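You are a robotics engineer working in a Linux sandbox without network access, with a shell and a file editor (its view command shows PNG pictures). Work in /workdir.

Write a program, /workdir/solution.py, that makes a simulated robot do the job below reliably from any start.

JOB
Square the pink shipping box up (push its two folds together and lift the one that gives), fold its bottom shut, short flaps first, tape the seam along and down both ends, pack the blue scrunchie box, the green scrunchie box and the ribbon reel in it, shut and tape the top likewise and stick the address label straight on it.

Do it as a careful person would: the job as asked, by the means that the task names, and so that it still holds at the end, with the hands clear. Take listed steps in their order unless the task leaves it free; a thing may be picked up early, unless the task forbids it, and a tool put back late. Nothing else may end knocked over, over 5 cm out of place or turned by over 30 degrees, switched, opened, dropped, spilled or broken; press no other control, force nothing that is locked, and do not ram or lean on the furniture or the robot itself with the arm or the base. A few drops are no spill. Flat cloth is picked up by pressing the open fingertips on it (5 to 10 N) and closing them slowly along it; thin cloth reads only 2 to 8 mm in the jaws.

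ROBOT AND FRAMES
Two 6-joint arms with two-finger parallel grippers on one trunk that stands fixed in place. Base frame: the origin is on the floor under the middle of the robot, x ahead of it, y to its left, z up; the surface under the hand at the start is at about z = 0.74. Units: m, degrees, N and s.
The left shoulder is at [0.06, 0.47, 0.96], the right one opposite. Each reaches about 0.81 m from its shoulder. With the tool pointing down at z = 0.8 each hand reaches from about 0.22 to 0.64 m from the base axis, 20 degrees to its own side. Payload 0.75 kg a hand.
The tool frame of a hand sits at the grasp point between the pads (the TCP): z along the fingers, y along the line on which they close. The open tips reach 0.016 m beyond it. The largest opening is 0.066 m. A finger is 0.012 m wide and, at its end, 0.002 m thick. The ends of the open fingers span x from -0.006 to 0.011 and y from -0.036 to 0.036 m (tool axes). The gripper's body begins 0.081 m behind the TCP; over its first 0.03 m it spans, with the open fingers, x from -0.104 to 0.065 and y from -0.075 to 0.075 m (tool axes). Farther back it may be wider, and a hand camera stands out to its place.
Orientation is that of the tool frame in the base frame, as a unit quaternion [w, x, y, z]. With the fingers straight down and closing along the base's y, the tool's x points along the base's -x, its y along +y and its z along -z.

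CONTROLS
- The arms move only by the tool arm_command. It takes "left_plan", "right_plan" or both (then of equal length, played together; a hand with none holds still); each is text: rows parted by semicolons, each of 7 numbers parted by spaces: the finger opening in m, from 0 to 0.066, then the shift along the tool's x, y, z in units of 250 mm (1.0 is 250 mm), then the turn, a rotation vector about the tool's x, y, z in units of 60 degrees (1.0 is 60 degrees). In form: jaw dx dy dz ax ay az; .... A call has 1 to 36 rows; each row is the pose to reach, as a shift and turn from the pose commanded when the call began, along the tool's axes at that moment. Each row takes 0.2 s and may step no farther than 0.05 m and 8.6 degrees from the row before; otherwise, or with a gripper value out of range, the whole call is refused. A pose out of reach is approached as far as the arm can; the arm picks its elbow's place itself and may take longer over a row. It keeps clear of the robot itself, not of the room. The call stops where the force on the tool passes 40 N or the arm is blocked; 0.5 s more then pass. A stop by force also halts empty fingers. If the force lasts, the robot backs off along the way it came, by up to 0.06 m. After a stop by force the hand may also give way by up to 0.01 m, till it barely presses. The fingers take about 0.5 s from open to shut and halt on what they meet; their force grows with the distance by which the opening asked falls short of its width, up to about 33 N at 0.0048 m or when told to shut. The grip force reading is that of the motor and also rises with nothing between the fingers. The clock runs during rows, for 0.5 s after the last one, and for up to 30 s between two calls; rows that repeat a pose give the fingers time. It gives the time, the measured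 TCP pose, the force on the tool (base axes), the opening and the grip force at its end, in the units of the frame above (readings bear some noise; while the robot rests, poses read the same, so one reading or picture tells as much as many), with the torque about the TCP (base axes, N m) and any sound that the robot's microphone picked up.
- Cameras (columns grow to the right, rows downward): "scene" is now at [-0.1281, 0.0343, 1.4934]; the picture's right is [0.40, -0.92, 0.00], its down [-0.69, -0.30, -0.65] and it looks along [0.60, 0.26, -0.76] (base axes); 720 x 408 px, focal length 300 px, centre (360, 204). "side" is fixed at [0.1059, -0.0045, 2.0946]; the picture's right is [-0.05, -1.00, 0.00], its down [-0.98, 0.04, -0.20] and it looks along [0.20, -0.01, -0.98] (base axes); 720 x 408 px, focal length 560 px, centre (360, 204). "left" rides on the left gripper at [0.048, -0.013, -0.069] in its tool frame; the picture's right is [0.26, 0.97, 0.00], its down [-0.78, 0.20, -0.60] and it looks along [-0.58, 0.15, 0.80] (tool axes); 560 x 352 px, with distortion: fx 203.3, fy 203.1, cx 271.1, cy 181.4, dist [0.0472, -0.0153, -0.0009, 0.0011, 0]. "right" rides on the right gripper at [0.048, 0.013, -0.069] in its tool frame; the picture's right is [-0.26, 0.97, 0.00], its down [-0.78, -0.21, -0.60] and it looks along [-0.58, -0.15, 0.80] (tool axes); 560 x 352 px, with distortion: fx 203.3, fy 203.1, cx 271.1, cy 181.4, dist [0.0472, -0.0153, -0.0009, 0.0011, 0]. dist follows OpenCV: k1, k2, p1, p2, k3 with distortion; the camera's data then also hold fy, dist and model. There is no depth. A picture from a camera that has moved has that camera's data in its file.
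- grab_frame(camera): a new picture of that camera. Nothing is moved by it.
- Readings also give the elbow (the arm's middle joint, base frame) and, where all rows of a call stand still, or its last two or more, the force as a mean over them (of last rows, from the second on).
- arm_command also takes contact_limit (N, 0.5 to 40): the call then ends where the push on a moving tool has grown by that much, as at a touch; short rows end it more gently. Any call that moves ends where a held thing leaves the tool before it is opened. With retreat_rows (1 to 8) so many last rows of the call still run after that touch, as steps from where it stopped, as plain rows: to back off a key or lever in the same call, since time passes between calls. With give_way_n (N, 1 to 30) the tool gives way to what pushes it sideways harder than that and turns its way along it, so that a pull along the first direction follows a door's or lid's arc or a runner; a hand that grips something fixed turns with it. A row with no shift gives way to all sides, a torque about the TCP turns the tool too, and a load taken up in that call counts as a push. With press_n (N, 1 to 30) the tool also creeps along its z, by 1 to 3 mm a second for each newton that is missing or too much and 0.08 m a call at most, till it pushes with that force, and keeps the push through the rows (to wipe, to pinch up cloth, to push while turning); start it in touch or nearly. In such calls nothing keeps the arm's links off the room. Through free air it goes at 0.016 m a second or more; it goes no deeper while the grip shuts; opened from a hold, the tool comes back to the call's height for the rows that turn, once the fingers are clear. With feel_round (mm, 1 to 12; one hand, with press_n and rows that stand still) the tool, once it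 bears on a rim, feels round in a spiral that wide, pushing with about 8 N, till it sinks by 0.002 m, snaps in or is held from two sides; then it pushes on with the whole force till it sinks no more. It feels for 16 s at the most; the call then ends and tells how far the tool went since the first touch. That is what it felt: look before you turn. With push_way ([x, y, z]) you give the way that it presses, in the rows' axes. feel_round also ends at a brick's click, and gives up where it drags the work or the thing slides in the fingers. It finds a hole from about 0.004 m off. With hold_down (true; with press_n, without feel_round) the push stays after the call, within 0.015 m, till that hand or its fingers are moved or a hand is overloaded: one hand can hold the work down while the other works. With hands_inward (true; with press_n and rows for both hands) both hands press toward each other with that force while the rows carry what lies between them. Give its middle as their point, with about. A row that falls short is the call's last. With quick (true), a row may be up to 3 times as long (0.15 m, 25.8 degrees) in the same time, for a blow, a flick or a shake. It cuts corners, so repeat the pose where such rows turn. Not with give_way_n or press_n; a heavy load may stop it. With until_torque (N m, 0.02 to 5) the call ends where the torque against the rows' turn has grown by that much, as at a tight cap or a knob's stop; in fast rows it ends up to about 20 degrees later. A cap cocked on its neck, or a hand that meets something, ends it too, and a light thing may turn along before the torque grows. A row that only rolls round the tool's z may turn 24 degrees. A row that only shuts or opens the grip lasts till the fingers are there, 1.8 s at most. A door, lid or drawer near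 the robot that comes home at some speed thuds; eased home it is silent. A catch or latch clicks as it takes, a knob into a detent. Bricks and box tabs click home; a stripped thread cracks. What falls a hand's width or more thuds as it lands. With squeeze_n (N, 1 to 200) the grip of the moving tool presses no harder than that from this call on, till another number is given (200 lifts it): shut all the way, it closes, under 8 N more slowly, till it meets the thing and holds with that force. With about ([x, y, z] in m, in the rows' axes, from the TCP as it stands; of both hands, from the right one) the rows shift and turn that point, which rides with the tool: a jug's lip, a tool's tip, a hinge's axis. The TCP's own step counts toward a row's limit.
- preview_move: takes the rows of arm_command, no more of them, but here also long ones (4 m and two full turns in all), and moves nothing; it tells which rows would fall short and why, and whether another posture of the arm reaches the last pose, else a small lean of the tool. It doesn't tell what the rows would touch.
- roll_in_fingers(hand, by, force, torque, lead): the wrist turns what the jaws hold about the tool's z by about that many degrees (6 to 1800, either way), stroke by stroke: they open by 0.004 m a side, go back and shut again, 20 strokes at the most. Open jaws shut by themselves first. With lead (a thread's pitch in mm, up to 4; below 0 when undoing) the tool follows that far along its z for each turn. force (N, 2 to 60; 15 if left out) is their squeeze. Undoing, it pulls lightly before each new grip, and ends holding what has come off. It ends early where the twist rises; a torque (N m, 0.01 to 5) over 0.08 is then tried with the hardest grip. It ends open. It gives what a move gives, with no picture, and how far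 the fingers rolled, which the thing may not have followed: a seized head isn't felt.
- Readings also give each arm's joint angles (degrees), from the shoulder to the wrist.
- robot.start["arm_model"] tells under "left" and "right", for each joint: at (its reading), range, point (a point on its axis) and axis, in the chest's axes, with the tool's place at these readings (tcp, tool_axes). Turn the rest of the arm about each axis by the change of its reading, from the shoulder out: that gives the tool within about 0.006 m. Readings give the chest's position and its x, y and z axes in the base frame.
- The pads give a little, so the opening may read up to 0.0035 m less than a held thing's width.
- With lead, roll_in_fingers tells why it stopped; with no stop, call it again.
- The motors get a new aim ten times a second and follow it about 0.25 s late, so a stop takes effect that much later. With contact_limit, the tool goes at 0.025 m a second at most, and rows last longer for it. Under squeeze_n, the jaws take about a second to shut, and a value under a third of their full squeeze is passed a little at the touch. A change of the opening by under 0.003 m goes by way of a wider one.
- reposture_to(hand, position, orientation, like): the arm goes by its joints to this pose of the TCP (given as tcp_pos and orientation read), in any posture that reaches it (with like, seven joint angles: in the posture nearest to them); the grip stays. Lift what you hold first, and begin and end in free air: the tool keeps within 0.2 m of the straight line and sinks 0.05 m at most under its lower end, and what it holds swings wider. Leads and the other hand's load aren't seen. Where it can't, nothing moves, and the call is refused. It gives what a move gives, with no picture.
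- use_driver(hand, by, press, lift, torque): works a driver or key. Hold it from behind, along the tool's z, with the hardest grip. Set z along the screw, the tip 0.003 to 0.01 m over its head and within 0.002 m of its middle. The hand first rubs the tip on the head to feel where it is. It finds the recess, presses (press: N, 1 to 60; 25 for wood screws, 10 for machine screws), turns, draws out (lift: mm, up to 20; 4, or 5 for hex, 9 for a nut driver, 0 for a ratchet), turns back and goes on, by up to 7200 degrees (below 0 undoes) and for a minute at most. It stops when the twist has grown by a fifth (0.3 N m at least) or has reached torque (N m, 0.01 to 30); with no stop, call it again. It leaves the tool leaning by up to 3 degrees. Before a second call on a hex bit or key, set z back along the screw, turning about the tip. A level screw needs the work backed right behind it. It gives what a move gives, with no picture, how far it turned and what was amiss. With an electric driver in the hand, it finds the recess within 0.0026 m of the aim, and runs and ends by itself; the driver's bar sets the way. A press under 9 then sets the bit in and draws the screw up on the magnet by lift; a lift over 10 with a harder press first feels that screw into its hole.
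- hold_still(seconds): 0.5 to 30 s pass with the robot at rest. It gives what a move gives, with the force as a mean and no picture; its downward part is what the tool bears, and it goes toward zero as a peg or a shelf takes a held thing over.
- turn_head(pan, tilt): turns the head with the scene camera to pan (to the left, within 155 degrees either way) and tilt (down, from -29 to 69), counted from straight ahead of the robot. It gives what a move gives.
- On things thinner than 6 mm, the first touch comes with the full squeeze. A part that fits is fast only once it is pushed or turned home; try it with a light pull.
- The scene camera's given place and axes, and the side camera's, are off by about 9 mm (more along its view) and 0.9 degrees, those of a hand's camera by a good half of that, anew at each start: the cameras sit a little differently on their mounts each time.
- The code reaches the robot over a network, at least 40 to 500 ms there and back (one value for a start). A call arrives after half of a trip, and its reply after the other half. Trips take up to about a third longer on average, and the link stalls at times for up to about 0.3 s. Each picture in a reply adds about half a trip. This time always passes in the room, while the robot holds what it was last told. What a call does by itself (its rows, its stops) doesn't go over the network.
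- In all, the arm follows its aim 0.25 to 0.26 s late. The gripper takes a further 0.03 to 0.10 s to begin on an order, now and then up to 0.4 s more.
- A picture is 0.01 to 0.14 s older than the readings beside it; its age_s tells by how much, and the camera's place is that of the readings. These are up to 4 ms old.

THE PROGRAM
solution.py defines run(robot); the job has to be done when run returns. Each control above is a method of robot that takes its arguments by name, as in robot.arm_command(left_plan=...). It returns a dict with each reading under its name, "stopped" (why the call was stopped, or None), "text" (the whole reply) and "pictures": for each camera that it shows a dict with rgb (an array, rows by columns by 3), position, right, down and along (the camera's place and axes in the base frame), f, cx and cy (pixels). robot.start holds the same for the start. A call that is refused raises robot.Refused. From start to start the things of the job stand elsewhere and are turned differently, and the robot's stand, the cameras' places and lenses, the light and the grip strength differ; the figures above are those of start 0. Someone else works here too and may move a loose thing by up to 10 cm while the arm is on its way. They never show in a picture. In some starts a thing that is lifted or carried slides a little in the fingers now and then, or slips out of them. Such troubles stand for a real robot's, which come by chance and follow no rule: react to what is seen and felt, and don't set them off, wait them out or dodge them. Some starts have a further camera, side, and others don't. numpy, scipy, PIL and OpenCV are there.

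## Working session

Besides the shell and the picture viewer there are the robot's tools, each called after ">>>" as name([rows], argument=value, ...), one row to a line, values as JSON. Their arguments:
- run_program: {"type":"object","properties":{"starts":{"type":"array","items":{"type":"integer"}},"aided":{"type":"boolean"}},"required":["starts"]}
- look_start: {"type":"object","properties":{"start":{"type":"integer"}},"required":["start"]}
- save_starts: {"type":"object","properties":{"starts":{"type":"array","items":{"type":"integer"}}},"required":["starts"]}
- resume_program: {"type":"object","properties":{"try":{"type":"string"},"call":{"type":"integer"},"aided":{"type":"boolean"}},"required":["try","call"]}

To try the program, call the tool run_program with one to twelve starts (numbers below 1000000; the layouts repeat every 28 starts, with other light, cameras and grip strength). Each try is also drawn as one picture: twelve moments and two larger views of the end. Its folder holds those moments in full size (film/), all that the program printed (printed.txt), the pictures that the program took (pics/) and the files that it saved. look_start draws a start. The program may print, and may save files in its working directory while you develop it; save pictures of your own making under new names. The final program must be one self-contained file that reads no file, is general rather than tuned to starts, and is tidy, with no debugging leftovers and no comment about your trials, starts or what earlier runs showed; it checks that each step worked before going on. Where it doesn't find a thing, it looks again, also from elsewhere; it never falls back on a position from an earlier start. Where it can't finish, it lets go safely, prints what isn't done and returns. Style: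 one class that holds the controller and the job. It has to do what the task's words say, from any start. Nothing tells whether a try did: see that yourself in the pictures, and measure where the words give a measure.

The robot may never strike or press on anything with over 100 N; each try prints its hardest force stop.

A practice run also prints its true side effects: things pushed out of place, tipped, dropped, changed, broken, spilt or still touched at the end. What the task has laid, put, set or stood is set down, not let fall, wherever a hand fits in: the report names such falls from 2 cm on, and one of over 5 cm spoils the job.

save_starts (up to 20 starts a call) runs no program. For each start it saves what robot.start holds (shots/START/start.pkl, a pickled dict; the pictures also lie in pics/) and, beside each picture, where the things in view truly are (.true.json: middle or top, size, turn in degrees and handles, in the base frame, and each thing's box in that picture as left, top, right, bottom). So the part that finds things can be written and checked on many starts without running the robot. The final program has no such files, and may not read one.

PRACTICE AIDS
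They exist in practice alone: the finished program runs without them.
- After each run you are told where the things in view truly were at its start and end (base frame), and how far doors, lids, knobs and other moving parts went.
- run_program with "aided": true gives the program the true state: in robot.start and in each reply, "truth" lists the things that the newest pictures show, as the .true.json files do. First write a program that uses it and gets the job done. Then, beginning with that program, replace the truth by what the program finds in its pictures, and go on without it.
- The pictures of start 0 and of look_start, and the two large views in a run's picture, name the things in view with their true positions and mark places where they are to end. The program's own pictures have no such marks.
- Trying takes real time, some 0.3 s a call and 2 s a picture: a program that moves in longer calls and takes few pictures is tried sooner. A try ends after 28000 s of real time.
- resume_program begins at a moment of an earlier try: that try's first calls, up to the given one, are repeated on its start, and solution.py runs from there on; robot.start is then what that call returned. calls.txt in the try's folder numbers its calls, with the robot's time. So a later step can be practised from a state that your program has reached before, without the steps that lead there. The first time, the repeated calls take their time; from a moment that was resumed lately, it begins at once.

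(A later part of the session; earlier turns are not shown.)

```bash
cd /workdir/dev; cat p0_head.py p1_see.py
```

```text
"""Squares, tapes, packs and labels the pink shipping box."""
import re
from functools import lru_cache, partial
from itertools import product

import cv2
import numpy as np
from scipy.ndimage import map_coordinates
from scipy.spatial.transform import Rotation

HANDS = ("left", "right")
TABLE = 0.74
UP = np.array([0.0, 0.0, 1.0])
FREE = np.zeros(3)  # no push
OPEN = 0.066
TIP = np.array([0.0035, 0.0, 0.016])  # the fingers' end in the tool frame

# Arms: six joints (waist, shoulder, elbow, forearm roll, wrist pitch, wrist roll), in degrees.
SHOULDER = {"left": np.array([0.06, 0.47, 0.96]), "right": np.array([0.06, -0.47, 0.96])}
MIRROR = {"left": -1, "right": 1}
JOINT_LOW = np.array([-175.0, -104, 2, -175, -105, -175])
JOINT_HIGH = np.array([175.0, 70, 178, 175, 126, 175])
FLANGE = np.array([[0.0, 0, 1], [0, 1, 0], [-1, 0, 0]])
SAG = np.array([0, 0.2, 0.08, 0.55, 0.5, 0])  # degrees per N m
GIVE = np.array([0.33, 0.16, 0.08, 0.6, 0.52, 1.0])  # degrees per N m of a push with the tool
DRAG = np.array([0.2, 0.62, 0.55, 0.28, 0.34, 0.27])  # degrees by which a moving joint trails
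DRAG_PER_LOAD = np.array([0, 0.08, 0, 0, 0, 0])


class Failed(Exception):
    """A step did not work."""


class Unreachable(Failed):
    """A pose lies beyond an arm's reach."""


def vec(*parts):
    return np.array(parts, float)


def unit(v):
    v = np.asarray(v, float)
    return v / np.linalg.norm(v, axis=-1, keepdims=True)


def sin(deg):
    return np.sin(np.radians(deg))


def cos(deg):
    return np.cos(np.radians(deg))


def wrap(deg, period=360):
    return (deg + period / 2) % period - period / 2


def heading(deg):
    return vec(cos(deg), sin(deg), 0)


def bearing(v):
    return float(np.degrees(np.arctan2(v[1], v[0])))


def rx(deg):
    return np.array([[1, 0, 0], [0, cos(deg), -sin(deg)], [0, sin(deg), cos(deg)]])


def ry(deg):
    return np.array([[cos(deg), 0, sin(deg)], [0, 1, 0], [-sin(deg), 0, cos(deg)]])


def rz(deg):
    return np.array([[cos(deg), -sin(deg), 0], [sin(deg), cos(deg), 0], [0, 0, 1]])


def turned(rotvec):
    """Rotation matrix of a rotation vector in degrees."""
    return cv2.Rodrigues(np.radians(np.asarray(rotvec, float)))[0]


def turn_of(matrix):
    """Rotation vector, in degrees, of a rotation matrix."""
    return Rotation.from_matrix(matrix).as_rotvec(degrees=True)


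def tool(z, x=None, y=None):
    """Tool axes with the fingers along z and the x or the y axis as near as may be to the one given."""
    z = unit(z)
    if x is None:
        x = np.cross(y, z)
    x = unit(x - z * (z @ x))
    return np.column_stack([x, np.cross(z, x), z])


def blend(a, b, t):
    """The pose a fraction t of the way from pose a to pose b."""
    return a[0] + t * (b[0] - a[0]), a[1] @ turned(t * turn_of(a[1].T @ b[1]))


def links(hand, q):
    """Tool position and axes, elbow, wrist and joint axes of an arm."""
    side = MIRROR[hand]
    waist = rz(side * q[0])
    elbow = SHOULDER[hand] + waist @ ry(q[1]) @ vec(0.06, 0, 0.3)
    forearm = waist @ ry(q[1] + q[2] - 90)
    wrist = elbow + 0.3 * forearm[:, 0]
    pitched = forearm @ rx(side * q[3]) @ ry(q[4])
    axes = [side * UP, waist[:, 1], waist[:, 1], side * forearm[:, 0], pitched[:, 1], side * pitched[:, 0]]
    return wrist + 0.2 * pitched[:, 0], pitched @ rx(side * q[5]) @ FLANGE, elbow, wrist, np.array(axes)


def forward(hand, q):
    return links(hand, q)[:2]


def inverse(hand, p, R, like=None):
    """Joint angles for a tool pose (the solution nearest to like), or None beyond the arm's reach."""
    side, upper, fore = MIRROR[hand], np.hypot(0.06, 0.3), 0.3
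    w = p - 0.2 * R[:, 2] - SHOULDER[hand]
    d = np.linalg.norm(w)
    if not 0.05 < d < upper + fore - 2e-4:
        return None
    rise = np.degrees(np.arcsin(w[2] / d))
    q2 = 78.69 - rise - np.degrees(np.arccos((upper**2 + d * d - fore**2) / (2 * upper * d)))
    pitch = np.degrees(np.arccos((fore**2 + d * d - upper**2) / (2 * fore * d))) - rise
    m = (rz(bearing(w)) @ ry(pitch)).T @ R @ FLANGE.T
    q4, q6 = side * bearing((-m[2, 0], m[1, 0])), side * bearing((m[0, 2], m[0, 1]))
    q = vec(side * bearing(w), q2, pitch - q2 + 90, q4, np.degrees(np.arccos(np.clip(m[0, 0], -1, 1))), q6)
    if like is None:
        return q
    flipped = vec(*q[:3], wrap(q4 + 180), -q[4], wrap(q6 + 180))
    return min(q, flipped, key=lambda option: np.linalg.norm(option - like))


def within_limits(q, margin=0):
    return bool(np.all((q >= JOINT_LOW + margin) & (q <= JOINT_HIGH - margin)))


@lru_cache(maxsize=None)
def hand_points(hand, jaw):
    """Points on the hand's surface, in the tool frame."""
    def grid(x, y, z, *counts):
        return [*product(*(np.linspace(*span, count) for span, count in zip((x, y, z), counts)))]

    sections = ((0.016, -0.002, 0.009, 0.002), (0.0, -0.007, 0.013, 0.008), (-0.02, -0.016, 0.019, 0.017),
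                (-0.045, -0.033, 0.027, 0.026), (-0.07, -0.025, 0.025, 0.026))
    fingers = [(x, side * (jaw / 2 + y), z) for side in (-1, 1) for z, x0, x1, thick in sections for x in (x0, x1) for y in (0, thick)]
    camera = 0.013 * MIRROR[hand]
    return np.array(fingers + grid((-0.025, 0.022), (-0.075, 0.075), (-0.104, -0.081), 2, 7, 2)
                    + grid((-0.04, 0.025), (-0.028, 0.028), (-0.23, -0.104), 2, 2, 5)
                    + grid((-0.112, -0.05), (-0.022, 0.022), (-0.14, -0.095), 3, 2, 2)
                    + grid((0.035, 0.065), (camera - 0.012, camera + 0.012), (-0.09, -0.069), 2, 2, 2))


def gap_to(wall, points):
    """Distances of points from an upright block given as x, y, yaw, length, width and top; below 0 inside it."""
    x, y, yaw, length, width, top = wall
    beyond = np.abs((points - vec(x, y, 0)) @ rz(yaw)) - vec(length / 2, width / 2, top)
    return np.linalg.norm(np.maximum(beyond, 0), axis=-1) + np.minimum(beyond.max(-1), 0)


def joint_loads(hand, q, carried=None):
    """Torque of gravity on each joint; carried begins with a held thing's mass and its middle in the tool frame."""
    p, R, elbow, wrist, axes = links(hand, q)
    shoulder = SHOULDER[hand]
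    masses = [(0.79, shoulder + 0.65 * (elbow - shoulder), 1), (0.73, elbow + 0.63 * (wrist - elbow), 2),
              (0.8, wrist + R @ vec(-0.005, 0, 0.08), 5)]
    if carried:
        masses.append((carried[0], p + R @ carried[1], 5))
    pivots = np.array([shoulder, shoulder, elbow, wrist, wrist, wrist])
    loads = np.zeros(6)
    for mass, middle, last in masses:
        arm = middle - pivots
        loads[:last + 1] += (9.81 * mass * (arm[:, 0] * axes[:, 1] - arm[:, 1] * axes[:, 0]))[:last + 1]
    return loads



def joint_efforts(hand, q, force, point):
    """Torque that each joint needs to push with this force at a point given in the tool frame."""
    p, R, elbow, wrist, axes = links(hand, q)
    pivots = np.array([SHOULDER[hand], SHOULDER[hand], elbow, wrist, wrist, wrist])
    return (np.cross(p + R @ point - pivots, force) * axes).sum(1)
# ---------------------------------------------------------------------- shapes

LONG, SHORT, CARD, FLAP = 0.21, 0.15, 0.0035, 0.075
CORNERS = np.array([[i, j, k] for i in (0, 1) for j in (0, 1) for k in (0, 1)], float)


def block(origin, *edges):
    return origin + CORNERS @ np.array(edges)


def brick(x, y, yaw, length, width, height, foot=TABLE):
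    u, v = length * heading(yaw), width * heading(yaw + 90)
    return block(vec(x, y, foot) - u / 2 - v / 2, u, v, height * UP)


def drum(x, y, radius, height, foot=TABLE):
    ring = np.array([vec(x, y, foot) + radius * heading(angle) for angle in range(0, 360, 15)])
    return np.vstack([ring, ring + height * UP])


def carton(front, e, inward, skew, bottom=(0, 0, 0, 0), top=(0, 0, 0, 0)):
    """The plates of the box. front is the middle of the front wall's inner face, e runs along that wall,
    skew is the angle between the walls; the flaps' angles go front, right, back, left."""
    axis = -np.cross(e, inward)
    side = SHORT * (cos(skew) * e + sin(skew) * inward)
    corners = [front - LONG / 2 * e, front + LONG / 2 * e, front + LONG / 2 * e + side, front - LONG / 2 * e + side]
    plates = []
    for k, start in enumerate(corners):
        run = corners[(k + 1) % 4] - start
        along = unit(run)
        out = np.cross(axis, along)
        half = 0.0445 if k % 2 else 0.048
        plates.append(block(start - half * axis, run, 2 * half * axis, CARD * out))
        for way, angle in ((-axis, bottom[k]), (axis, top[k])):
            plates.append(block(start + half * way + 0.003 * along, run - 0.006 * along,
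                                FLAP * (cos(angle) * way - sin(angle) * out), CARD * (sin(angle) * way + cos(angle) * out)))
    return plates


def flat_top(x, y, yaw):
    """The upper layer of the flat box whose middle lies here: the lower one is too dark to count."""
    e, n = heading(yaw), heading(yaw + 90)
    left, crease, right = (vec(x, y, z) + s * e for s, z in ((-0.18, 0.7458), (-0.03, 0.7522), (0.18, 0.7522)))
    return [block(a + inset * e - half * n, b - a - 2 * inset * e, 2 * half * n, -0.002 * UP)
            for a, b, wall, flaps in ((left, crease, 0.0445, 0.1208), (crease, right, 0.048, 0.123))
            for inset, half in ((0, wall), (0.0035, flaps))]


def lying_carton(place):
    """The opened box on its front wall, whose middle, yaw and skew are given."""
    return carton(vec(*place[:2], TABLE + CARD), heading(place[2]), UP, place[3])


def standing_carton(place, upright, flaps=(0, 0, 0, 0)):
    """The box with this middle, yaw and skew, upright on its shut bottom or upside down on its open top;
    flaps are the angles of the upper ones: near, right, far and left."""
    e, n = heading(place[2]), heading(place[2] + 90)
    inward = -n if upright else n
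    front = vec(*place[:2], 0.7905 if upright else 0.863) - SHORT / 2 * (cos(place[3]) * e + sin(place[3]) * inward)
    if upright:
        return carton(front, e, inward, place[3], (90,) * 4, np.array(flaps)[[2, 1, 0, 3]])
    return carton(front, e, inward, place[3], flaps)


def footprint(name, place):
    """Upright blocks (see gap_to) that enclose a thing."""
    parts = {"flat box": [(0, 0, 0.36, 0.246, 0.753)], "reel": [(0, 0, 0.052, 0.052, 0.767)],
             "label": [(0.052, 0, 0.118, 0.12, 0.816), (0, 0, 0.06, 0.076, 0.817)],
             "gun": [(0.035, 0.008, 0.104, 0.104, 0.798), (-0.089, -0.017, 0.13, 0.026, 0.783), (0.12, -0.03, 0.07, 0.06, 0.798)]}
    return [(*(place[:2] + (rz(place[2]) @ vec(u, v, 0))[:2]), place[2], length, width, top)
            for u, v, length, width, top in parts.get(name, [(0, 0, 0.105, 0.052, 0.774)])]


def fingertips(p, R):
    """The ends of the open fingers of a tool in this pose."""
    return [p + np.array([(x, side * (0.0325 + y), 0.016 - d) for d in (0, 0.028)
                          for x in (-0.0013 - 0.2 * d, 0.0085 + 0.24 * d) for y in (0, 0.0017 + 0.34 * d)]) @ R.T
            for side in (-1, 1)]


def scrunchie_box(place):
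    return [brick(*place[:3], 0.105, 0.052, 0.034)]


def ribbon(place):
    return [drum(*place[:2], 0.0245, 0.025, TABLE + 0.002)]


def label(place):
    return [brick(*place[:3], 0.06, 0.076, 0.0003, 0.8157)]


def gun_handle(place):
    x, y, _ = vec(*place[:2], 0) - 0.089 * heading(place[2]) - 0.017 * heading(place[2] + 90)
    return [brick(x, y, place[2], 0.128, 0.021, 0.023, 0.7575)]


def gun_roll(place):
    x, y, _ = vec(*place[:2], 0) + 0.035 * heading(place[2]) + 0.008 * heading(place[2] + 90)
    return [drum(x, y, 0.0535, 0.048, 0.745)]


# ---------------------------------------------------------------------- pictures


def ramp(x, low, high):
    return np.clip((x - low) / (high - low), 0, 1)


def pink(r, b, light):
    return ramp(r, 0.17, 0.3) * ramp(r, 0.95, 0.8) * ramp(b, -0.17, -0.07) * ramp(b, 0.45, 0.33) * ramp(light, 0.1, 0.2)


def blue(r, b, light):
    return ramp(r, -0.3, -0.55) * ramp(b, -0.05, 0.08) * ramp(light, 0.08, 0.16)


def green(r, b, light):
    return ramp(r + b, -0.25, -0.42) * ramp(r, -0.04, -0.12) * ramp(b, -0.08, -0.17) * ramp(light, 0.12, 0.22)


def purple(r, b, light):
    return ramp(b, 0.2, 0.4) * ramp(r, 0.05, 0.2) * ramp(b - r, -0.05, 0.08) * ramp(light, 0.1, 0.18)


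def red(r, b, light):
    return ramp(r, 0.7, 0.95) * ramp(b, -0.45, -0.3) * ramp(b, 0.45, 0.3) * ramp(light, 0.06, 0.12)


def amber(r, b, light):
    return ramp(r, 0.15, 0.3) * ramp(b, -0.35, -0.6) * ramp(light, 0.08, 0.16)


def white(r, b, light):
    return ramp(light, 0.55, 0.8) * ramp(np.hypot(r, b), 0.25, 0.15)


def dark(r, b, light):
    return ramp(light, 0.5, 0.35) * ramp(r, 0.25, 0.1)


class View:
    """A picture with its camera; colours are counted against that of the table."""

    def __init__(self, name, picture, joints=None):
        self.name, self.joints = name, joints
        self.rgb = cv2.GaussianBlur(picture["rgb"].astype(np.float32), (0, 0), 0.6)
        self.given = vec(*picture["position"]), np.column_stack([picture[k] for k in ("right", "down", "along")])
        self.position, self.axes = self.given
        self.focal = vec(picture["f"], picture.get("fy", picture["f"]))
        self.centre = vec(picture["cx"], picture["cy"]) - 0.5
        self.dist = picture.get("dist", np.zeros(5))
        self.grey = np.full(3, 160.0)

    def correct(self, error):
        """Sets the camera's true place: error holds a hand's joint offsets, then the mount's shift (mm) and turn."""
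        position, axes = self.given
        if self.joints is None:
            self.position, self.axes = position + axes @ error[:3] / 1000, axes @ turned(error[3:])
            return
        p, R = forward(self.name, self.joints)
        true_p, true_R = forward(self.name, self.joints + error[:6])
        self.position = true_p + true_R @ (R.T @ (position - p) + error[6:9] / 1000)
        self.axes = true_R @ turned(error[9:]) @ R.T @ axes

    def bend(self, x, y):
        k1, k2, p1, p2, k3 = self.dist
        r2 = np.minimum(x * x + y * y, 3.5)
        return 1 + r2 * (k1 + r2 * (k2 + r2 * k3)), 2 * p1 * x * y + p2 * (r2 + 2 * x * x), p1 * (r2 + 2 * y * y) + 2 * p2 * x * y

    def project(self, points):
        x, y, z = np.moveaxis((points - self.position) @ self.axes, -1, 0)
        x, y = x / np.maximum(z, 1e-4), y / np.maximum(z, 1e-4)
        scale, dx, dy = self.bend(x, y)
        return self.centre + self.focal * np.stack([x * scale + dx, y * scale + dy], -1)

    def rays(self, pixels):
        x0, y0 = x, y = np.moveaxis((pixels - self.centre) / self.focal, -1, 0)
        for _ in range(6):
            scale, dx, dy = self.bend(x, y)
            x, y = (x0 - dx) / scale, (y0 - dy) / scale
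        return unit(np.stack([x, y, np.ones_like(x)], -1) @ self.axes.T)

    def shows(self, pixels, margin=1):
        return np.all((pixels >= margin) & (pixels <= vec(*self.rgb.shape[1::-1]) - 1 - margin), axis=-1)

    def colours(self, pixels):
        """Colours at these pixels; black beyond the picture."""
        at = np.moveaxis(pixels, -1, 0)[::-1]
        found = np.stack([map_coordinates(self.rgb[..., k], at, order=1, mode="nearest") for k in range(3)], -1)
        return found * self.shows(pixels)[..., None] / self.grey

    def share(self, hue, points):
        """How much each of these points of the room looks like the hue, 0 to 1."""
        return like(hue, self.colours(self.project(points)))

    def search(self, layers, region, yaws):
        """The place and yaw within region (x from, x to, y from, y to) where a pattern fits best, and how well.
        Each layer is a hue, a height, and a function that weighs the places along and across the pattern."""
        step, half = 0.004, 55
        xs, ys = (np.arange(low - half * step, high + half * step, step) for low, high in (region[:2], region[2:]))
        grid = np.stack(np.meshgrid(xs, ys, 0, indexing="ij"), -1)[:, :, 0]
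        shares = [self.share(hue, grid + level * UP).astype(np.float32) for hue, level, _ in layers]
        around = step * np.stack(np.meshgrid(*[np.arange(-half, half + 1)] * 2, 0, indexing="ij"), -1)[:, :, 0]
        best = (-1.0, None)
        for yaw in yaws:
            score = 0
            for share, (_, _, pattern) in zip(shares, layers):
                weights = pattern(around @ heading(yaw), around @ heading(yaw + 90))
                score = score + cv2.filter2D(share, -1, weights.astype(np.float32))[half:-half, half:-half]
            i, j = np.unravel_index(np.argmax(score), score.shape)
            if score[i, j] > best[0]:
                best = float(score[i, j]), vec(xs[i + half], ys[j + half], yaw)
        return best[1], best[0] / len(layers)

    def table_edges(self):
        """The x of the table's near edge, or of where the robot hides it, and the y of its left edge."""
        xs, ys = np.arange(0.16, 0.47, 0.004), np.arange(0.08, 0.42, 0.004)
        colours = self.colours(self.project(np.stack(np.meshgrid(xs, ys, TABLE, indexing="ij"), -1)[:, :, 0]))
        bare = like(lambda r, b, light: (np.hypot(r, b) < 0.13) & (light > 0.42), colours)
        left = ys[np.flatnonzero(bare.mean(0) > 0.15).max(initial=0)]
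        return xs[np.argmax(bare[:, ys <= left].mean(1) > 0.2)], left

    def table_grey(self):
        """The colour of the bare table in this picture."""
        spots = np.stack(np.meshgrid(np.arange(0.26, 0.6, 0.008), np.arange(-0.5, 0.3, 0.008), TABLE), -1).reshape(-1, 3)
        found = self.colours(self.project(spots)) * self.grey + 4
        found = found[found.min(1) > 0.6 * np.percentile(found.min(1), 95)]
        tints = np.log(found[:, [0, 2]] / found[:, 1:2])
        middle = np.zeros(2)
        for radius in (0.22, 0.15, 0.1, 0.06):
            near = np.linalg.norm(tints - middle, axis=1) < radius
            middle = np.median(tints[near], axis=0) if near.any() else middle
        return found[near] - 4

    def outline(self, solids, others=(), spacing=3.0, clear=3.5):
        """Points on the outline of convex solids against the background, each as two corners' numbers and the
        fraction between them, with its pixel and the outward direction there; others may stand in the way."""
        cones, samples, first = [], [], 0
        for number, solid in enumerate([*solids, *others]):
            rays = solid - self.position
            frame = tool(unit(rays).sum(0), x=self.axes[:, 0] + 0.37 * self.axes[:, 1])
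            local = rays @ frame
            hull = cv2.convexHull((1e3 * local[:, :2] / np.maximum(local[:, 2:], 1e-4)).astype(np.float32), returnPoints=False)[:, 0]
            a, b = hull, np.roll(hull, -1)
            walls = unit(np.cross(rays[a], rays[b]))
            cones.append(walls * np.sign(walls @ frame[:, 2])[:, None])
            if number < len(solids):
                counts = np.rint(np.linalg.norm(unit(rays[a]) - unit(rays[b]), axis=1) * self.focal[0] / spacing + 0.3)
                samples += [(first + i, first + j, (k + 0.5) / count, *wall)
                            for i, j, count, wall in zip(a, b, counts.astype(int), cones[-1]) for k in range(count)]
                first += len(solid)
        samples = np.array(samples).reshape(-1, 6)
        points = on_edges(solids, samples)
        pixels = self.project(points)
        corners = np.vstack(solids)
        run = self.project(points + 1e-4 * unit(corners[samples[:, 1].astype(int)] - corners[samples[:, 0].astype(int)])) - pixels
        outward = unit(run[:, ::-1] * (1, -1) + 1e-12)
        outward *= np.sign(((self.project(points - 1e-4 * samples[:, 3:]) - pixels) * outward).sum(1))[:, None]

        def covered(step, which):
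            rays = self.rays(pixels + step * outward)
            return np.any([np.all(rays @ walls.T > 0, axis=1) for walls in which], axis=0)

        free = self.shows(pixels, 5) & (unit(points - self.position) @ self.axes[:, 2] > 0.5)
        free &= ~covered(0.15, cones) & ~covered(clear, cones) & covered(-2.5, cones[:len(solids)])
        return samples[free, :3], pixels[free], outward[free]

    def edges(self, hue, solids, reach, others=()):
        """Looks across the solids' outline, up to reach pixels away, for where the hue ends.
        Gives the outline's points for which it is found, the pixels there, the directions, and how many lay open to view."""
        samples, pixels, outward = self.outline(solids, others)
        steps = np.arange(-reach - 4, reach + 4.1, 0.5)
        lines = pixels[:, None] + steps[:, None] * outward[:, None]
        colours = self.colours(lines)
        shares = like(hue, colours)
        count = len(steps) - 16
        inner = sum(shares[:, k:k + count] for k in range(2, 7)) / 5
        outer = sum(shares[:, k:k + count] for k in range(10, 15)) / 5
        score = inner - outer + 0.2 * (shares[:, 7:7 + count] - shares[:, 9:9 + count])
        best = np.argmax(score - 0.15 * np.abs(steps[8:-8]) / reach, axis=1)
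        rows = np.arange(len(best))
        window = colours[rows[:, None], best[:, None] + np.arange(17)]
        inside, outside = window[:, :4].mean(1), window[:, -4:].mean(1)
        good = (inner - outer)[rows, best] > 0.6
        good &= self.shows(lines[rows, best + 16]) & ((hue is white) | (outside.mean(1) > 0.4))
        across = inside - outside if hue in (white, dark) else np.cross(np.cross(outside, inside), outside)
        mix = ((window - outside[:, None]) * across[:, None]).sum(2) / (((inside - outside) * across).sum(1)[:, None] + 1e-9)
        shift = 0.5 * (np.clip(mix[:, 3:14], -0.2, 1.2).sum(1) - 5.5)
        found = pixels + (steps[best + 8] + shift)[:, None] * outward
        middle = len(steps) // 2
        hidden = colours[:, middle - 8:middle + 9].mean(2).min(1) < 0.3
        tried = len(good) if hue in (white, dark) else max((good | ~hidden).sum(), 0.25 * len(good))
        return samples[good], found[good], outward[good], tried


def like(hue, colours):
    c = colours + 0.025
    return hue(np.log(c[..., 0] / c[..., 1]), np.log(c[..., 2] / c[..., 1]), colours.mean(-1))


def patch(length, width, ahead=0.0, aside=0.0, inner=1.0, outer=-1.0):
    """A pattern for View.search: a rectangle, and a border of 0.02 m round it."""
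    def weights(u, v):
        beyond = np.maximum(np.abs(u - ahead) - length / 2, np.abs(v - aside) - width / 2)
        inside, border = beyond < 0, (beyond > 0.003) & (beyond < 0.023)
        return inner * inside / inside.sum() + outer * border / border.sum()
    return weights


ITEMS = ("blue box", "green box", "reel")
PACKING = (30, 0.023)  # a hand's lean on an item, and how far off the middle it holds it
HOLDS = (PACKING, (15, 0.012), (0, 0), (44, 0.023), (30, 0.04))
FLAT_PLACE = np.array([0.395, -0.18, -79.0])  # the best place to open the box
STANDING_PLACE = np.array([0.38, -0.13, -75.0])
SQUARE_PLACE = np.array([0.355, -0.105, -58.0])
TAPING_PLACE = np.array([0.355, -0.168, -66.0])
PACKING_PLACE = np.array([0.335, -0.075, -90.0])
END = LONG / 2 + CARD  # from the box's middle to the outside of an end wall
GUN_GRIP = np.array([-0.045, -0.017, 0.766])  # the TCP's place on a gun that lies at the origin
ROLLER = np.array([0.138, -0.058, 0.769])
# For each thing: how to search for it (layers, region, yaws, least score) and the parts to fit.
THINGS = {
    "flat box": ([(pink, 0.75, patch(0.36, 0.246))], (0.22, 0.62, -0.5, 0.12), range(-140, -39, 5), 0.45,
                 [(pink, lambda place: flat_top(*place[:3]))]),
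    "blue box": ([(blue, 0.764, patch(0.11, 0.06))], (0.18, 0.68, -0.4, 0.38), range(0, 180, 10), 0.3, [(blue, scrunchie_box)]),
    "green box": ([(green, 0.764, patch(0.11, 0.06))], (0.18, 0.68, -0.4, 0.38), range(0, 180, 10), 0.3, [(green, scrunchie_box)]),
    "reel": ([(purple, 0.76, patch(0.05, 0.05))], (0.18, 0.68, -0.4, 0.38), [0], 0.25, [(purple, ribbon)]),
    "gun": ([(red, 0.775, patch(0.13, 0.026, -0.089, -0.017)), (red, 0.795, patch(0.055, 0.055, 0.035, 0.008)),
             (amber, 0.793, patch(0.06, 0.06, 0.035, 0.008, -0.5, 1))], (0.28, 0.62, -0.72, -0.28), range(-30, 55, 4), 0.3,
            [(red, gun_handle), (amber, gun_roll)]),
    "label": ([(white, 0.816, patch(0.06, 0.076)), (dark, 0.816, patch(0.06, 0.076, 0, 0, 0, 1)),
               (dark, 0.815, patch(0.05, 0.1, 0.07, 0, 1, 0))], (0.3, 0.7, -0.1, 0.33), range(-50, 55, 5), 0.45, [(white, label)]),
}


def on_edges(solids, samples):
    corners = np.vstack(solids)
    a, b = corners[samples[:, 0].astype(int)], corners[samples[:, 1].astype(int)]
    return a + samples[:, 2:3] * (b - a)


def fit(terms, guess, spread, reaches=(12, 6, 3, 2), cameras=None, others=()):
    """Moves some numbers, each within about its spread, till outlines lie on the edges in pictures.
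    Each term is a view, a hue and a function that makes solids of the numbers; cameras, if given, sets the views'
    cameras from them. Gives the numbers, their uncertainty, and for each term the share of its outline that agrees."""
    guess, spread = np.asarray(guess, float), np.asarray(spread, float)
    x = np.zeros(len(guess))

    def solids(x):
        if cameras:
            cameras(guess + x * spread)
        made = {shape: shape(guess + x * spread) for shape in {term[2] for term in terms}}
        return [made[term[2]] for term in terms]

    def misses(x):
        return [((term[0].project(on_edges(shape, samples)) - found) * outward).sum(1)
                for term, shape, (samples, found, outward, _) in zip(terms, solids(x), seen)]

    for reach in reaches:
        seen = [view.edges(hue, shape, reach, others) for (view, hue, _), shape in zip(terms, solids(x))]
        for step in range(4):
            miss = np.concatenate(misses(x))
            if step % 2 == 0:
                slope = np.column_stack([(np.concatenate(misses(x + 1e-3 * d)) - miss) / 1e-3 for d in np.eye(len(x))])
            weight = 0.25 / (max(0.6, reach / (2 + step))**2 + miss**2)
            normal = slope.T @ (slope * weight[:, None]) + np.eye(len(x))
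            x = x - np.linalg.solve(normal, slope.T @ (weight * miss) + x)
    agree = np.array([(np.abs(miss) < 1.3).sum() / max(edges[3], 8) for miss, edges in zip(misses(x), seen)])
    return guess + x * spread, spread * np.sqrt(np.diag(np.linalg.inv(normal))), agree
```

```bash
cd /workdir/dev; cat p2_ctl.py p3_look.py
```

```text
class Packer:
    def __init__(self, robot):
        self.robot = robot
        self.last = robot.start
        self.offset = {h: np.zeros(6) for h in HANDS}  # true joint angles less the readings
        self.trim = {h: np.zeros((2, 6)) for h in HANDS}  # learnt lag of each joint, going down and up
        self.way = {h: np.zeros(6) for h in HANDS}  # which way each joint last went, -1 to 1
        self.carried = {h: None for h in HANDS}
        self.jaw = {h: OPEN for h in HANDS}
        self.force = {h: FREE for h in HANDS}  # the push that the tool is to exert
        self.contact = {h: TIP for h in HANDS}  # where it does so, in the tool frame
        self.joints = {h: self.read_joints(h) for h in HANDS}  # true angles aimed at
        self.sent = {h: self.read_pose(h) for h in HANDS}  # the pose that the robot was told
        self.unsure = set(HANDS)  # hands whose told pose is not exactly known
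        self.heard = []
        self.error = {"left": np.zeros(12), "right": np.zeros(12), "scene": np.zeros(6)}  # see View.correct
        self.grey = {}
        self.things = {}  # name: x, y and yaw
        self.walls = {"table": [(0.5, 0, 0, 2, 2, TABLE)], "platform": [(-0.11, 0, 0, 0.6, 2, 0.838)]}  # see gap_to
        self.edges = None  # the table's near x and left y
        self.leaflet = 0.53  # nothing tall stands nearer than this
        self.box = None  # the opened box's middle (x, y), its yaw and the angle between its walls
        self.upright = False
        self.flaps = (0, 0, 0, 0)  # see standing_carton
        self.gun_axes = self.gun_place = None  # the held gun's axes in the tool frame, and where it lay

    # ------------------------------------------------------------------ arm control

    def read_joints(self, hand):
        """The joint angles as read; the tool's pose gives them with less noise."""
        q = np.delete(np.array(self.last[hand + "_joint angles"], float), 2)
        steady = inverse(hand, *self.read_pose(hand), q)
        return steady if steady is not None and np.abs(steady - q).max() < 0.6 else q

    def read_pose(self, hand):
        w, x, y, z = self.last[hand + "_orientation"]
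        return vec(*self.last[hand + "_tcp_pos"]), Rotation.from_quat([x, y, z, w]).as_matrix()

    def here(self, hand):
        """Where the tool truly is."""
        q = self.read_joints(hand)
        p, R = forward(hand, q + self.offset[hand])
        return p + self.read_pose(hand)[0] - forward(hand, q)[0], R

    def aim(self, hand):
        return forward(hand, self.joints[hand])

    def short(self, hand):
        """How far the tool lies off its aim: what it touches pushes it this way."""
        return self.here(hand)[0] - self.aim(hand)[0]

    def tip(self, hand):
        p, R = self.here(hand)
        return p + R @ TIP

    def span(self):
        return np.linalg.norm(self.tip("left") - self.tip("right"))

    def width(self, hand):
        return self.last[hand + "_gripper_width"]

    def command_for(self, hand, q, way, force):
        """The pose to ask for so that the soft joints come to the true angles q, and push with that force."""
        loads = joint_loads(hand, q, self.carried[hand])
        down, up = self.trim[hand]
        lag = SAG * loads - way * (DRAG + DRAG_PER_LOAD * np.abs(loads)) + (up + down + way * (up - down)) / 2
        asked = q - self.offset[hand] - lag + GIVE * joint_efforts(hand, q, force, self.contact[hand])
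        asked[2] = max(asked[2], 14.0)
        return forward(hand, asked)

    def reach(self, hand, p, R, like=None):
        q = inverse(hand, p, R, like)
        if q is None or not within_limits(q - self.offset[hand]):
            raise Unreachable(f"the {hand} hand cannot reach {np.round(p, 3)}")
        return q

    def play(self, tracks, **options):
        """Runs tracks (hand: list of true joint angles, opening and push) together. False if the robot stopped."""
        count = max(len(track) for track in tracks.values())
        state = {h: (self.sent[h], self.joints[h], self.way[h]) for h in tracks}
        rows = []
        for k in range(count):
            goal, parts = {}, 1
            for hand, track in tracks.items():
                q, jaw, force = track[min(k, len(track) - 1)]
                pose, before, way = state[hand][:3]
                way = np.clip(way + 6 * (q - before) / DRAG, -1, 1)
                goal[hand] = (self.command_for(hand, q, way, force), q, way, jaw, force)
                parts = max(parts, np.linalg.norm(goal[hand][0][0] - pose[0]) / 0.048,
                            np.linalg.norm(turn_of(pose[1].T @ goal[hand][0][1])) / 8.4)
            parts = int(np.ceil(parts))
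            for i in range(1, parts + 1):
                rows.append({h: (blend(state[h][0], goal[h][0], i / parts), *goal[h][1:]) for h in tracks})
            state = goal
        calls = int(np.ceil(len(rows) / 36))
        for k in range(calls):
            if not self.send(rows[k * len(rows) // calls:(k + 1) * len(rows) // calls], options):
                return False
        return True

    def send(self, rows, options):
        plans = {}
        for hand in rows[0]:
            p0, R0 = self.sent[hand]
            numbers = [(jaw, *(R0.T @ (p - p0) / 0.25), *(turn_of(R0.T @ R) / 60))
                       for (p, R), _, _, jaw, _ in (row[hand] for row in rows)]
            plans[hand + "_plan"] = "; ".join(" ".join(f"{x:.5f}" for x in row) for row in numbers)
        self.last = self.robot.arm_command(**plans, **options)
        for hand in rows[0]:
            self.sent[hand], self.joints[hand], self.way[hand], self.jaw[hand], self.force[hand] = rows[-1][hand]
        self.heard += re.findall(r"\w+", " ".join(re.findall(r"heard:(.*)", self.last["text"])))
        astray = [h for h in rows[0] if np.linalg.norm(self.short(h)) > 0.008 and f"{h} hand out of reach" in self.last["text"]]
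        for hand in rows[0] if self.last["stopped"] else astray:
            self.joints[hand] = self.read_joints(hand) + self.offset[hand]
            self.way[hand], self.force[hand] = np.zeros(6), FREE
            self.sent[hand] = self.read_pose(hand)
            self.unsure.add(hand)
        return not self.last["stopped"] and not astray

    def lines(self, ways, speed, turn):
        """Tracks for straight lines through (position, axes, opening, push); None or left out means unchanged."""
        now = {h: (*self.aim(h), self.jaw[h], self.force[h]) for h in ways}
        q = {h: self.joints[h] for h in ways}
        tracks = {h: [] for h in ways}
        for k in range(max(len(way) for way in ways.values())):
            goal, steps = {}, 1
            for hand, way in ways.items():
                given = (*(way[k] if k < len(way) else ()), None, None, None, None)
                goal[hand] = tuple(old if new is None else new for old, new in zip(now[hand], given))
                steps = max(steps, np.linalg.norm(goal[hand][0] - now[hand][0]) / (0.2 * speed),
                            np.linalg.norm(goal[hand][3] - now[hand][3]) / 4,
                            np.linalg.norm(turn_of(now[hand][1].T @ goal[hand][1])) / (0.2 * turn))
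            steps = int(np.ceil(steps - 1e-6))
            for hand in ways:
                for i in range(1, steps + 1):
                    q[hand] = self.reach(hand, *blend(now[hand], goal[hand], i / steps), q[hand])
                    tracks[hand].append((q[hand], goal[hand][2], now[hand][3] + i / steps * (goal[hand][3] - now[hand][3])))
            now = goal
        return tracks

    def go(self, left=None, right=None, speed=0.15, turn=36, **options):
        ways = {h: w if isinstance(w, list) else [w] for h, w in zip(HANDS, (left, right)) if w}
        return self.play(self.lines(ways, speed, turn), **options)

    def both(self, pairs, **options):
        return self.go(left=[pair[0] for pair in pairs], right=[pair[1] for pair in pairs], **options)

    def move(self, hand, p=None, R=None, jaw=None, **options):
        return self.go(**{hand: (p, R, jaw)}, **options)

    def shift(self, hand, by, **options):
        return self.go(**{hand: (self.aim(hand)[0] + by, None, None, FREE)}, **options)

    def grip(self, hand, jaw, **options):
        return self.play({hand: [(self.joints[hand], jaw, self.force[hand])] * 2}, **options)

    def clasp(self, hand, thinnest, thickest):
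        """Shuts the fingers; true if they hold something of the right width."""
        self.grip(hand, 0)
        if not thinnest < self.width(hand) < thickest:
            self.grip(hand, 0)
        return thinnest < self.width(hand) < thickest

    def carry(self, hand, name, thinnest, way, **options):
        if not self.go(**{hand: way}, **options) or self.width(hand) < thinnest:
            raise Failed(f"the {name} did not stay in the {hand} hand, or it met something")

    def learn(self, *hands):
        """After a move through free air: takes what each joint still lags into its trim."""
        for hand in hands:
            error = np.clip(self.read_joints(hand) + self.offset[hand] - self.joints[hand], -0.6, 0.6)
            self.trim[hand][0] += 0.6 * error * (self.way[hand] < -0.9)
            self.trim[hand][1] += 0.6 * error * (self.way[hand] > 0.9)

    def wait(self, seconds):
        self.last = self.robot.hold_still(seconds=seconds)

    def jump(self, hand, q):
        """Lets the robot go to these joint angles by itself, which also makes the told pose known."""
        way = np.clip(6 * (q - self.joints[hand]) / DRAG, -1, 1)
        pose = self.command_for(hand, q, way, FREE)
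        x, y, z, w = Rotation.from_matrix(pose[1]).as_quat()
        try:
            self.last = self.robot.reposture_to(hand=hand, position=pose[0].tolist(),
                                                orientation=[float(v) for v in (w, x, y, z)],
                                                like=np.insert(q - self.offset[hand], 2, 0).tolist())
        except self.robot.Refused:
            return False
        self.sent[hand], self.joints[hand], self.way[hand], self.force[hand] = pose, q, way, FREE
        self.unsure.discard(hand)
        return True

    # ------------------------------------------------------------------ ways through the room

    def room(self, hand, p, R, jaw=None, ignore=()):
        """How far the hand in this pose keeps from everything."""
        points = p + hand_points(hand, self.jaw[hand] if jaw is None else jaw) @ R.T
        if self.carried[hand]:
            points = np.vstack([points, p + self.carried[hand][2] @ R.T])
        x, y, z = points.T
        gaps = [gap_to(wall, points) for name, walls in self.walls.items() if name not in ignore for wall in walls]
        return float(np.min([*gaps, np.max([0.8 * (self.leaflet - x) + 0.5 * (z - TABLE), y - 0.06, z - 1.01], axis=0)]))

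    def fits(self, hand, poses, raised=False, jaw=None, ignore=(), stretch=0.58):
        """The least room along these poses; below 0 also where the arm cannot follow them with ease."""
        try:
            q, least = self.posture(hand, *poses[0][:2], raised), 1.0
            for p, R, *_ in poses:
                before, q = q, self.reach(hand, p, R, q)
                far = np.linalg.norm(p - 0.2 * R[:, 2] - SHOULDER[hand])
                if far > stretch or np.abs(q - before).max() > 100 or not within_limits(q, 7) or abs(q[4]) < 6:
                    return -1.0
                least = min(least, self.room(hand, p, R, jaw, ignore))
            return least
        except Unreachable:
            return -1.0

    def posture(self, hand, p, R, raised=False):
        """Joint angles for a pose, with the wrist bent down or raised."""
        return self.reach(hand, p, R, vec(0, 0, 0, 0, -1e6 if raised else 1e6, 0))

    def sweep(self, hand, *postures):
        """The track through these joint angles with all joints turning evenly."""
        track, start = [], self.joints[hand]
        for q in postures:
            steps = int(np.ceil((np.abs(q - start) / (4.5, 4.5, 4.5, 7, 7, 8)).max() - 0.01))
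            track += [(start + (q - start) * (i + 1) / steps, self.jaw[hand], FREE) for i in range(steps)]
            start = q
        return track or [(start, self.jaw[hand], FREE)]

    def route(self, hand, goal):
        """A track to the joint angles goal that keeps clear of everything, rising on the way as far as needed."""
        ends = [(*forward(hand, q), q) for q in (self.joints[hand], goal)]
        rooms = [self.room(hand, p, R) for p, R, _ in ends]
        options = []
        for rise, inward, roll_first in product(np.arange(0, 0.29, 0.04), (0, 0.5), (0, 0.5, -0.5)):
            level = min(p[2] for p, _, _ in ends) + rise
            over = [inverse(hand, p + max(level - p[2], 0) * (UP + inward * unit((SHOULDER[hand] - p) * (1, 1, 0))), R, q)
                    for p, R, q in ends]
            if any(q is None or not within_limits(q - self.offset[hand]) for q in over):
                continue
            middle = over[0] + (over[1] - over[0]) * (0.5 + roll_first * vec(0, 0, 0, 1, -1, 0))
            track = self.sweep(hand, over[0], middle, over[1], goal)
            spare = 1.0
            for q, *_ in track:
                p, R = forward(hand, q)
                needed = min(0.025, *(room + 0.3 * np.linalg.norm(p - end[0]) for room, end in zip(rooms, ends)))
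                spare = min(spare, self.room(hand, p, R) - needed)
            if spare > -0.003:
                return track
            options.append((spare, len(options), track))
        return max(options)[2] if options else self.sweep(hand, goal)

    def travel(self, **goals):
        """Takes hands through free air to these joint angles."""
        for attempt in range(3):
            for hand in self.unsure & set(goals):
                self.jump(hand, self.read_joints(hand) + self.offset[hand] - vec(0, 1, 0, 0, 0, 0))
            self.play({hand: self.route(hand, q) for hand, q in goals.items()})
            off = {hand: np.abs(self.read_joints(hand) + self.offset[hand] - q) for hand, q in goals.items()}
            for hand in goals:
                if np.linalg.norm(self.short(hand)) < 0.01 and hand not in self.unsure and off[hand].max() > 25:
                    self.jump(hand, goals[hand])
            if all(np.linalg.norm(self.here(hand)[0] - forward(hand, q)[0]) < 0.012 for hand, q in goals.items()):
                return self.learn(*goals)
            self.unsure.update(goals)
        raise Failed("an arm does not get where it is sent")

    def bring(self, left=None, right=None, raised=False):
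        """Takes hands through free air to these poses."""
        self.travel(**{hand: self.posture(hand, *pose[:2], raised) for hand, pose in zip(HANDS, (left, right)) if pose})

    def park(self, *hands):
        """Takes hands out of the scene camera's view of the table."""
        self.travel(**{h: self.posture(h, vec(0.27, -0.39 * MIRROR[h] - 0.02, 1.08), tool(-UP, x=vec(-1, 0, 0))) for h in hands})


    def withdraw(self, *hands):
        """Lets go, backs hands away from whatever they touch, and parks them."""
        for hand in hands:
            if 0.0008 < self.width(hand) and self.jaw[hand] == 0:
                self.grip(hand, min(self.width(hand) + 0.016, OPEN))
            self.carried[hand] = None
            p, R = self.aim(hand)
            for away in (0.04 * UP - 0.05 * R[:, 2], -0.05 * R[:, 2]):
                if self.room(hand, p, R) < 0.03 and inverse(hand, p + away, R) is not None:
                    self.shift(hand, away, speed=0.08)
                    break
        self.park(*hands)
    # ------------------------------------------------------------------ looking

    def look(self, camera):
        picture = self.robot.grab_frame(camera=camera)["pictures"][camera]
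        view = View(camera, picture, None if camera == "scene" else self.read_joints(camera))
        view.correct(self.error[camera])
        if camera not in self.grey:
            self.grey[camera] = np.median(view.table_grey(), axis=0)
        view.grey = self.grey[camera]
        return view

    def put_on_map(self, name, place):
        self.things[name], self.walls[name] = place, footprint(name, place)
        for x, y, yaw, length, width, _ in self.walls[name] if name in (*ITEMS, "flat box") else ():
            corners = brick(x, y, yaw, length, width, 0)
            self.leaflet = max(self.leaflet, corners[corners[:, 1] < -0.02, 0].max(initial=0) + 0.005)

    def find(self, name, view):
        """Searches a view for a thing, and notes its place."""
        layers, region, yaws, least, parts = THINGS[name]
        guess, score = view.search(layers, region, yaws)
        if score >= least:
            reaches = (4, 3, 2) if view.name == "scene" else (12, 6, 3, 2)
            self.put_on_map(name, fit([(view, *part) for part in parts], guess, (0.008, 0.008, 6), reaches)[0])
        return score >= least

    def confirm(self, name, view):
        """Measures a thing from near by, where it was last seen or wherever the view shows it."""
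        for attempt in range(2):
            place, doubt, agree = fit([(view, *part) for part in THINGS[name][4]], self.things[name], (0.01, 0.01, 6), (16, 8, 4, 2))
            if agree.mean() > 0.25 and doubt[:2].max() < 0.002 and (name == "reel" or doubt[2] < 2):
                self.put_on_map(name, place)
                return True
            if attempt or not self.find(name, view):
                return False

    def survey(self, *names, hands=HANDS):
        """Finds things with the scene camera; for what that misses, the hands' cameras look from above."""
        view = self.look("scene")
        missing = [name for name in names if not self.find(name, view)]
        if missing:
            self.park(*hands)
            view = self.look("scene")
            missing = [name for name in missing if not self.find(name, view)]
        for hand, x, y in (("left", 0.28, 0.2), ("left", 0.42, 0.1), ("right", 0.28, -0.15), ("right", 0.42, -0.4)):
            if missing and hand in hands:
                self.bring(**{hand: (vec(x, y, 1.04), tool(-UP, x=vec(-1, 0, 0)))})
                near = self.look(hand)
                missing = [name for name in missing if not self.find(name, near)]
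                self.park(hand)
        if missing:
            raise Failed("cannot find the " + " and the ".join(missing))
        return view

    def viewpoints(self, hand, target, count):
        """Postures, as unlike each other as may be, from which the hand's camera sees the flat box."""
        options = []
        for tilt, way, far, roll in product((8, 25, 42, 55), range(0, 360, 30), (0.24, 0.32, 0.4), range(0, 360, 30)):
            along = sin(tilt) * heading(way) - cos(tilt) * UP
            R = tool(along, x=heading(roll)) @ ry(10)
            p = target - far * along - R @ vec(0.048, 0, -0.069)
            q = inverse(hand, p, R)
            if (q is not None and 0.86 < p[2] < 1.12 and abs(q[3]) < 95 and 20 < q[4] < 112 and abs(q[5]) < 150
                    and 28 < q[2] < 130 and p[0] > 0.24 and MIRROR[hand] * p[1] < 0.12 and self.room(hand, p, R) > 0.06):
                options.append(q)
        options = np.array(options)
        chosen = [options[np.argmin(options[:, 5])]]
        while len(chosen) < count:
            apart = np.linalg.norm((options[:, None] - chosen) * (2, 2, 1.5, 1, 1.3, 0.7), axis=2).min(1)
            chosen.append(options[np.argmax(apart)])
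        return sorted(chosen, key=lambda q: q[5])

    def calibrate(self, attempt):
        """Works out how far the joints and cameras are off, from pictures of the flat box and the fingertips."""
        self.jaw.update(dict.fromkeys(HANDS, OPEN))
        self.take_stock()
        views = [self.look("scene")]
        before = self.things["flat box"]
        for hand in HANDS:
            for q in self.viewpoints(hand, vec(*before[:2], TABLE), 7):
                self.travel(**{hand: q})
                views.append(self.look(hand))
            self.park(hand)
            own = [view for view in views if view.name == hand]
            self.grey[hand] = np.median(np.vstack([view.table_grey() for view in own]), axis=0)
            for view in own:
                view.grey = self.grey[hand]
        self.survey("flat box")
        if np.abs((self.things["flat box"] - before) / (0.003, 0.003, 0.8)).max() > 1:
            raise Failed("the flat box was moved while the cameras measured it")
        part = {"left": slice(3, 15), "right": slice(15, 27), "scene": slice(27, 33)}

        def cameras(x):
            for view in views:
                view.correct(x[part[view.name]])

        def tips(view):
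            return lambda x: fingertips(*forward(view.name, view.joints + x[part[view.name]][:6]))

        terms = [(view, *THINGS["flat box"][4][0]) for view in views] + [(view, dark, tips(view)) for view in views[1:]]
        arm = (1.2, 0.7, 0.7, 3, 1.3, 1.3, 4, 4, 9, 0.5, 0.5, 0.5)
        x, _, agree = fit(terms, (*before, *np.zeros(30)), (0.012, 0.012, 1.5, *arm, *arm, 6, 6, 10, 0.6, 0.6, 0.6),
                          (36, 28, 20, 12, 6, 3, 2), cameras)
        if min(np.median(agree[1:8]), np.median(agree[8:15])) < 0.35:
            raise Failed("the cameras' pictures of the flat box do not agree")
        self.error = {camera: x[numbers] for camera, numbers in part.items()}
        for hand in HANDS:
            self.joints[hand] = self.joints[hand] + self.error[hand][:6] - self.offset[hand]
            self.offset[hand] = self.error[hand][:6]
        self.take_stock()

    def take_stock(self):
        """Maps the table and all that lies on it."""
        view = self.survey(*THINGS)
        self.edges = view.table_edges()
        self.walls["dresser"] = [(0.76, self.edges[1] + 0.43, 0, 0.8, 0.8, 0.865), (0.84, self.edges[1] + 0.46, 0, 0.8, 0.8, 1.33)]

    def see_box(self, shape, guess, spread, cameras=("scene",)):
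        """Fits the opened box, given by its place and further numbers; searches round the guess if it is not there."""
        views = [self.look(camera) for camera in cameras]
        best = None
        for shift in sorted(product((0, -1, 1), repeat=3), key=lambda s: np.abs(s).sum()):
            start = vec(*guess)
            start[:3] += np.multiply(shift, (0.06, 0.06, 22))
            x, _, agree = fit([(view, pink, shape) for view in views], start, spread, (12, 8, 5, 3, 2))
            if best is None or agree.mean() > best[1]:
                best = x, agree.mean()
            if best[1] > 0.6:
                break
        if best[1] < 0.3:
            raise Failed("the box does not look as it should")
        return best[0]

    def set_box(self, place):
        self.box = vec(*place)
        tall = self.rim() + FLAP * cos(min(self.flaps)) + 0.003
        self.walls["box"] = [(*place[:3], LONG + 2 * CARD + SHORT * abs(cos(place[3])), SHORT * sin(place[3]) + 2 * CARD, tall)]

    def see_standing(self, *cameras, doubt=1.0):
        """Measures the standing box; gives how far it lies from where it was thought to be."""
        was = self.box
        self.set_box(self.see_box(lambda place: standing_carton(place, self.upright, self.flaps), was,
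                                  doubt * vec(0.01, 0.01, 3, 2), cameras or ("scene",)))
        return np.linalg.norm((self.box - was)[:3] * (1, 1, 0.002))

    def rim(self):
        """The height of the standing box's long upper creases."""
        return 0.838 if self.upright else 0.912

    def frame(self):
        """The standing box's middle at the height of its rim, and its long and short axes."""
        return vec(*self.box[:2], self.rim()), heading(self.box[2]), heading(self.box[2] + 90)
```

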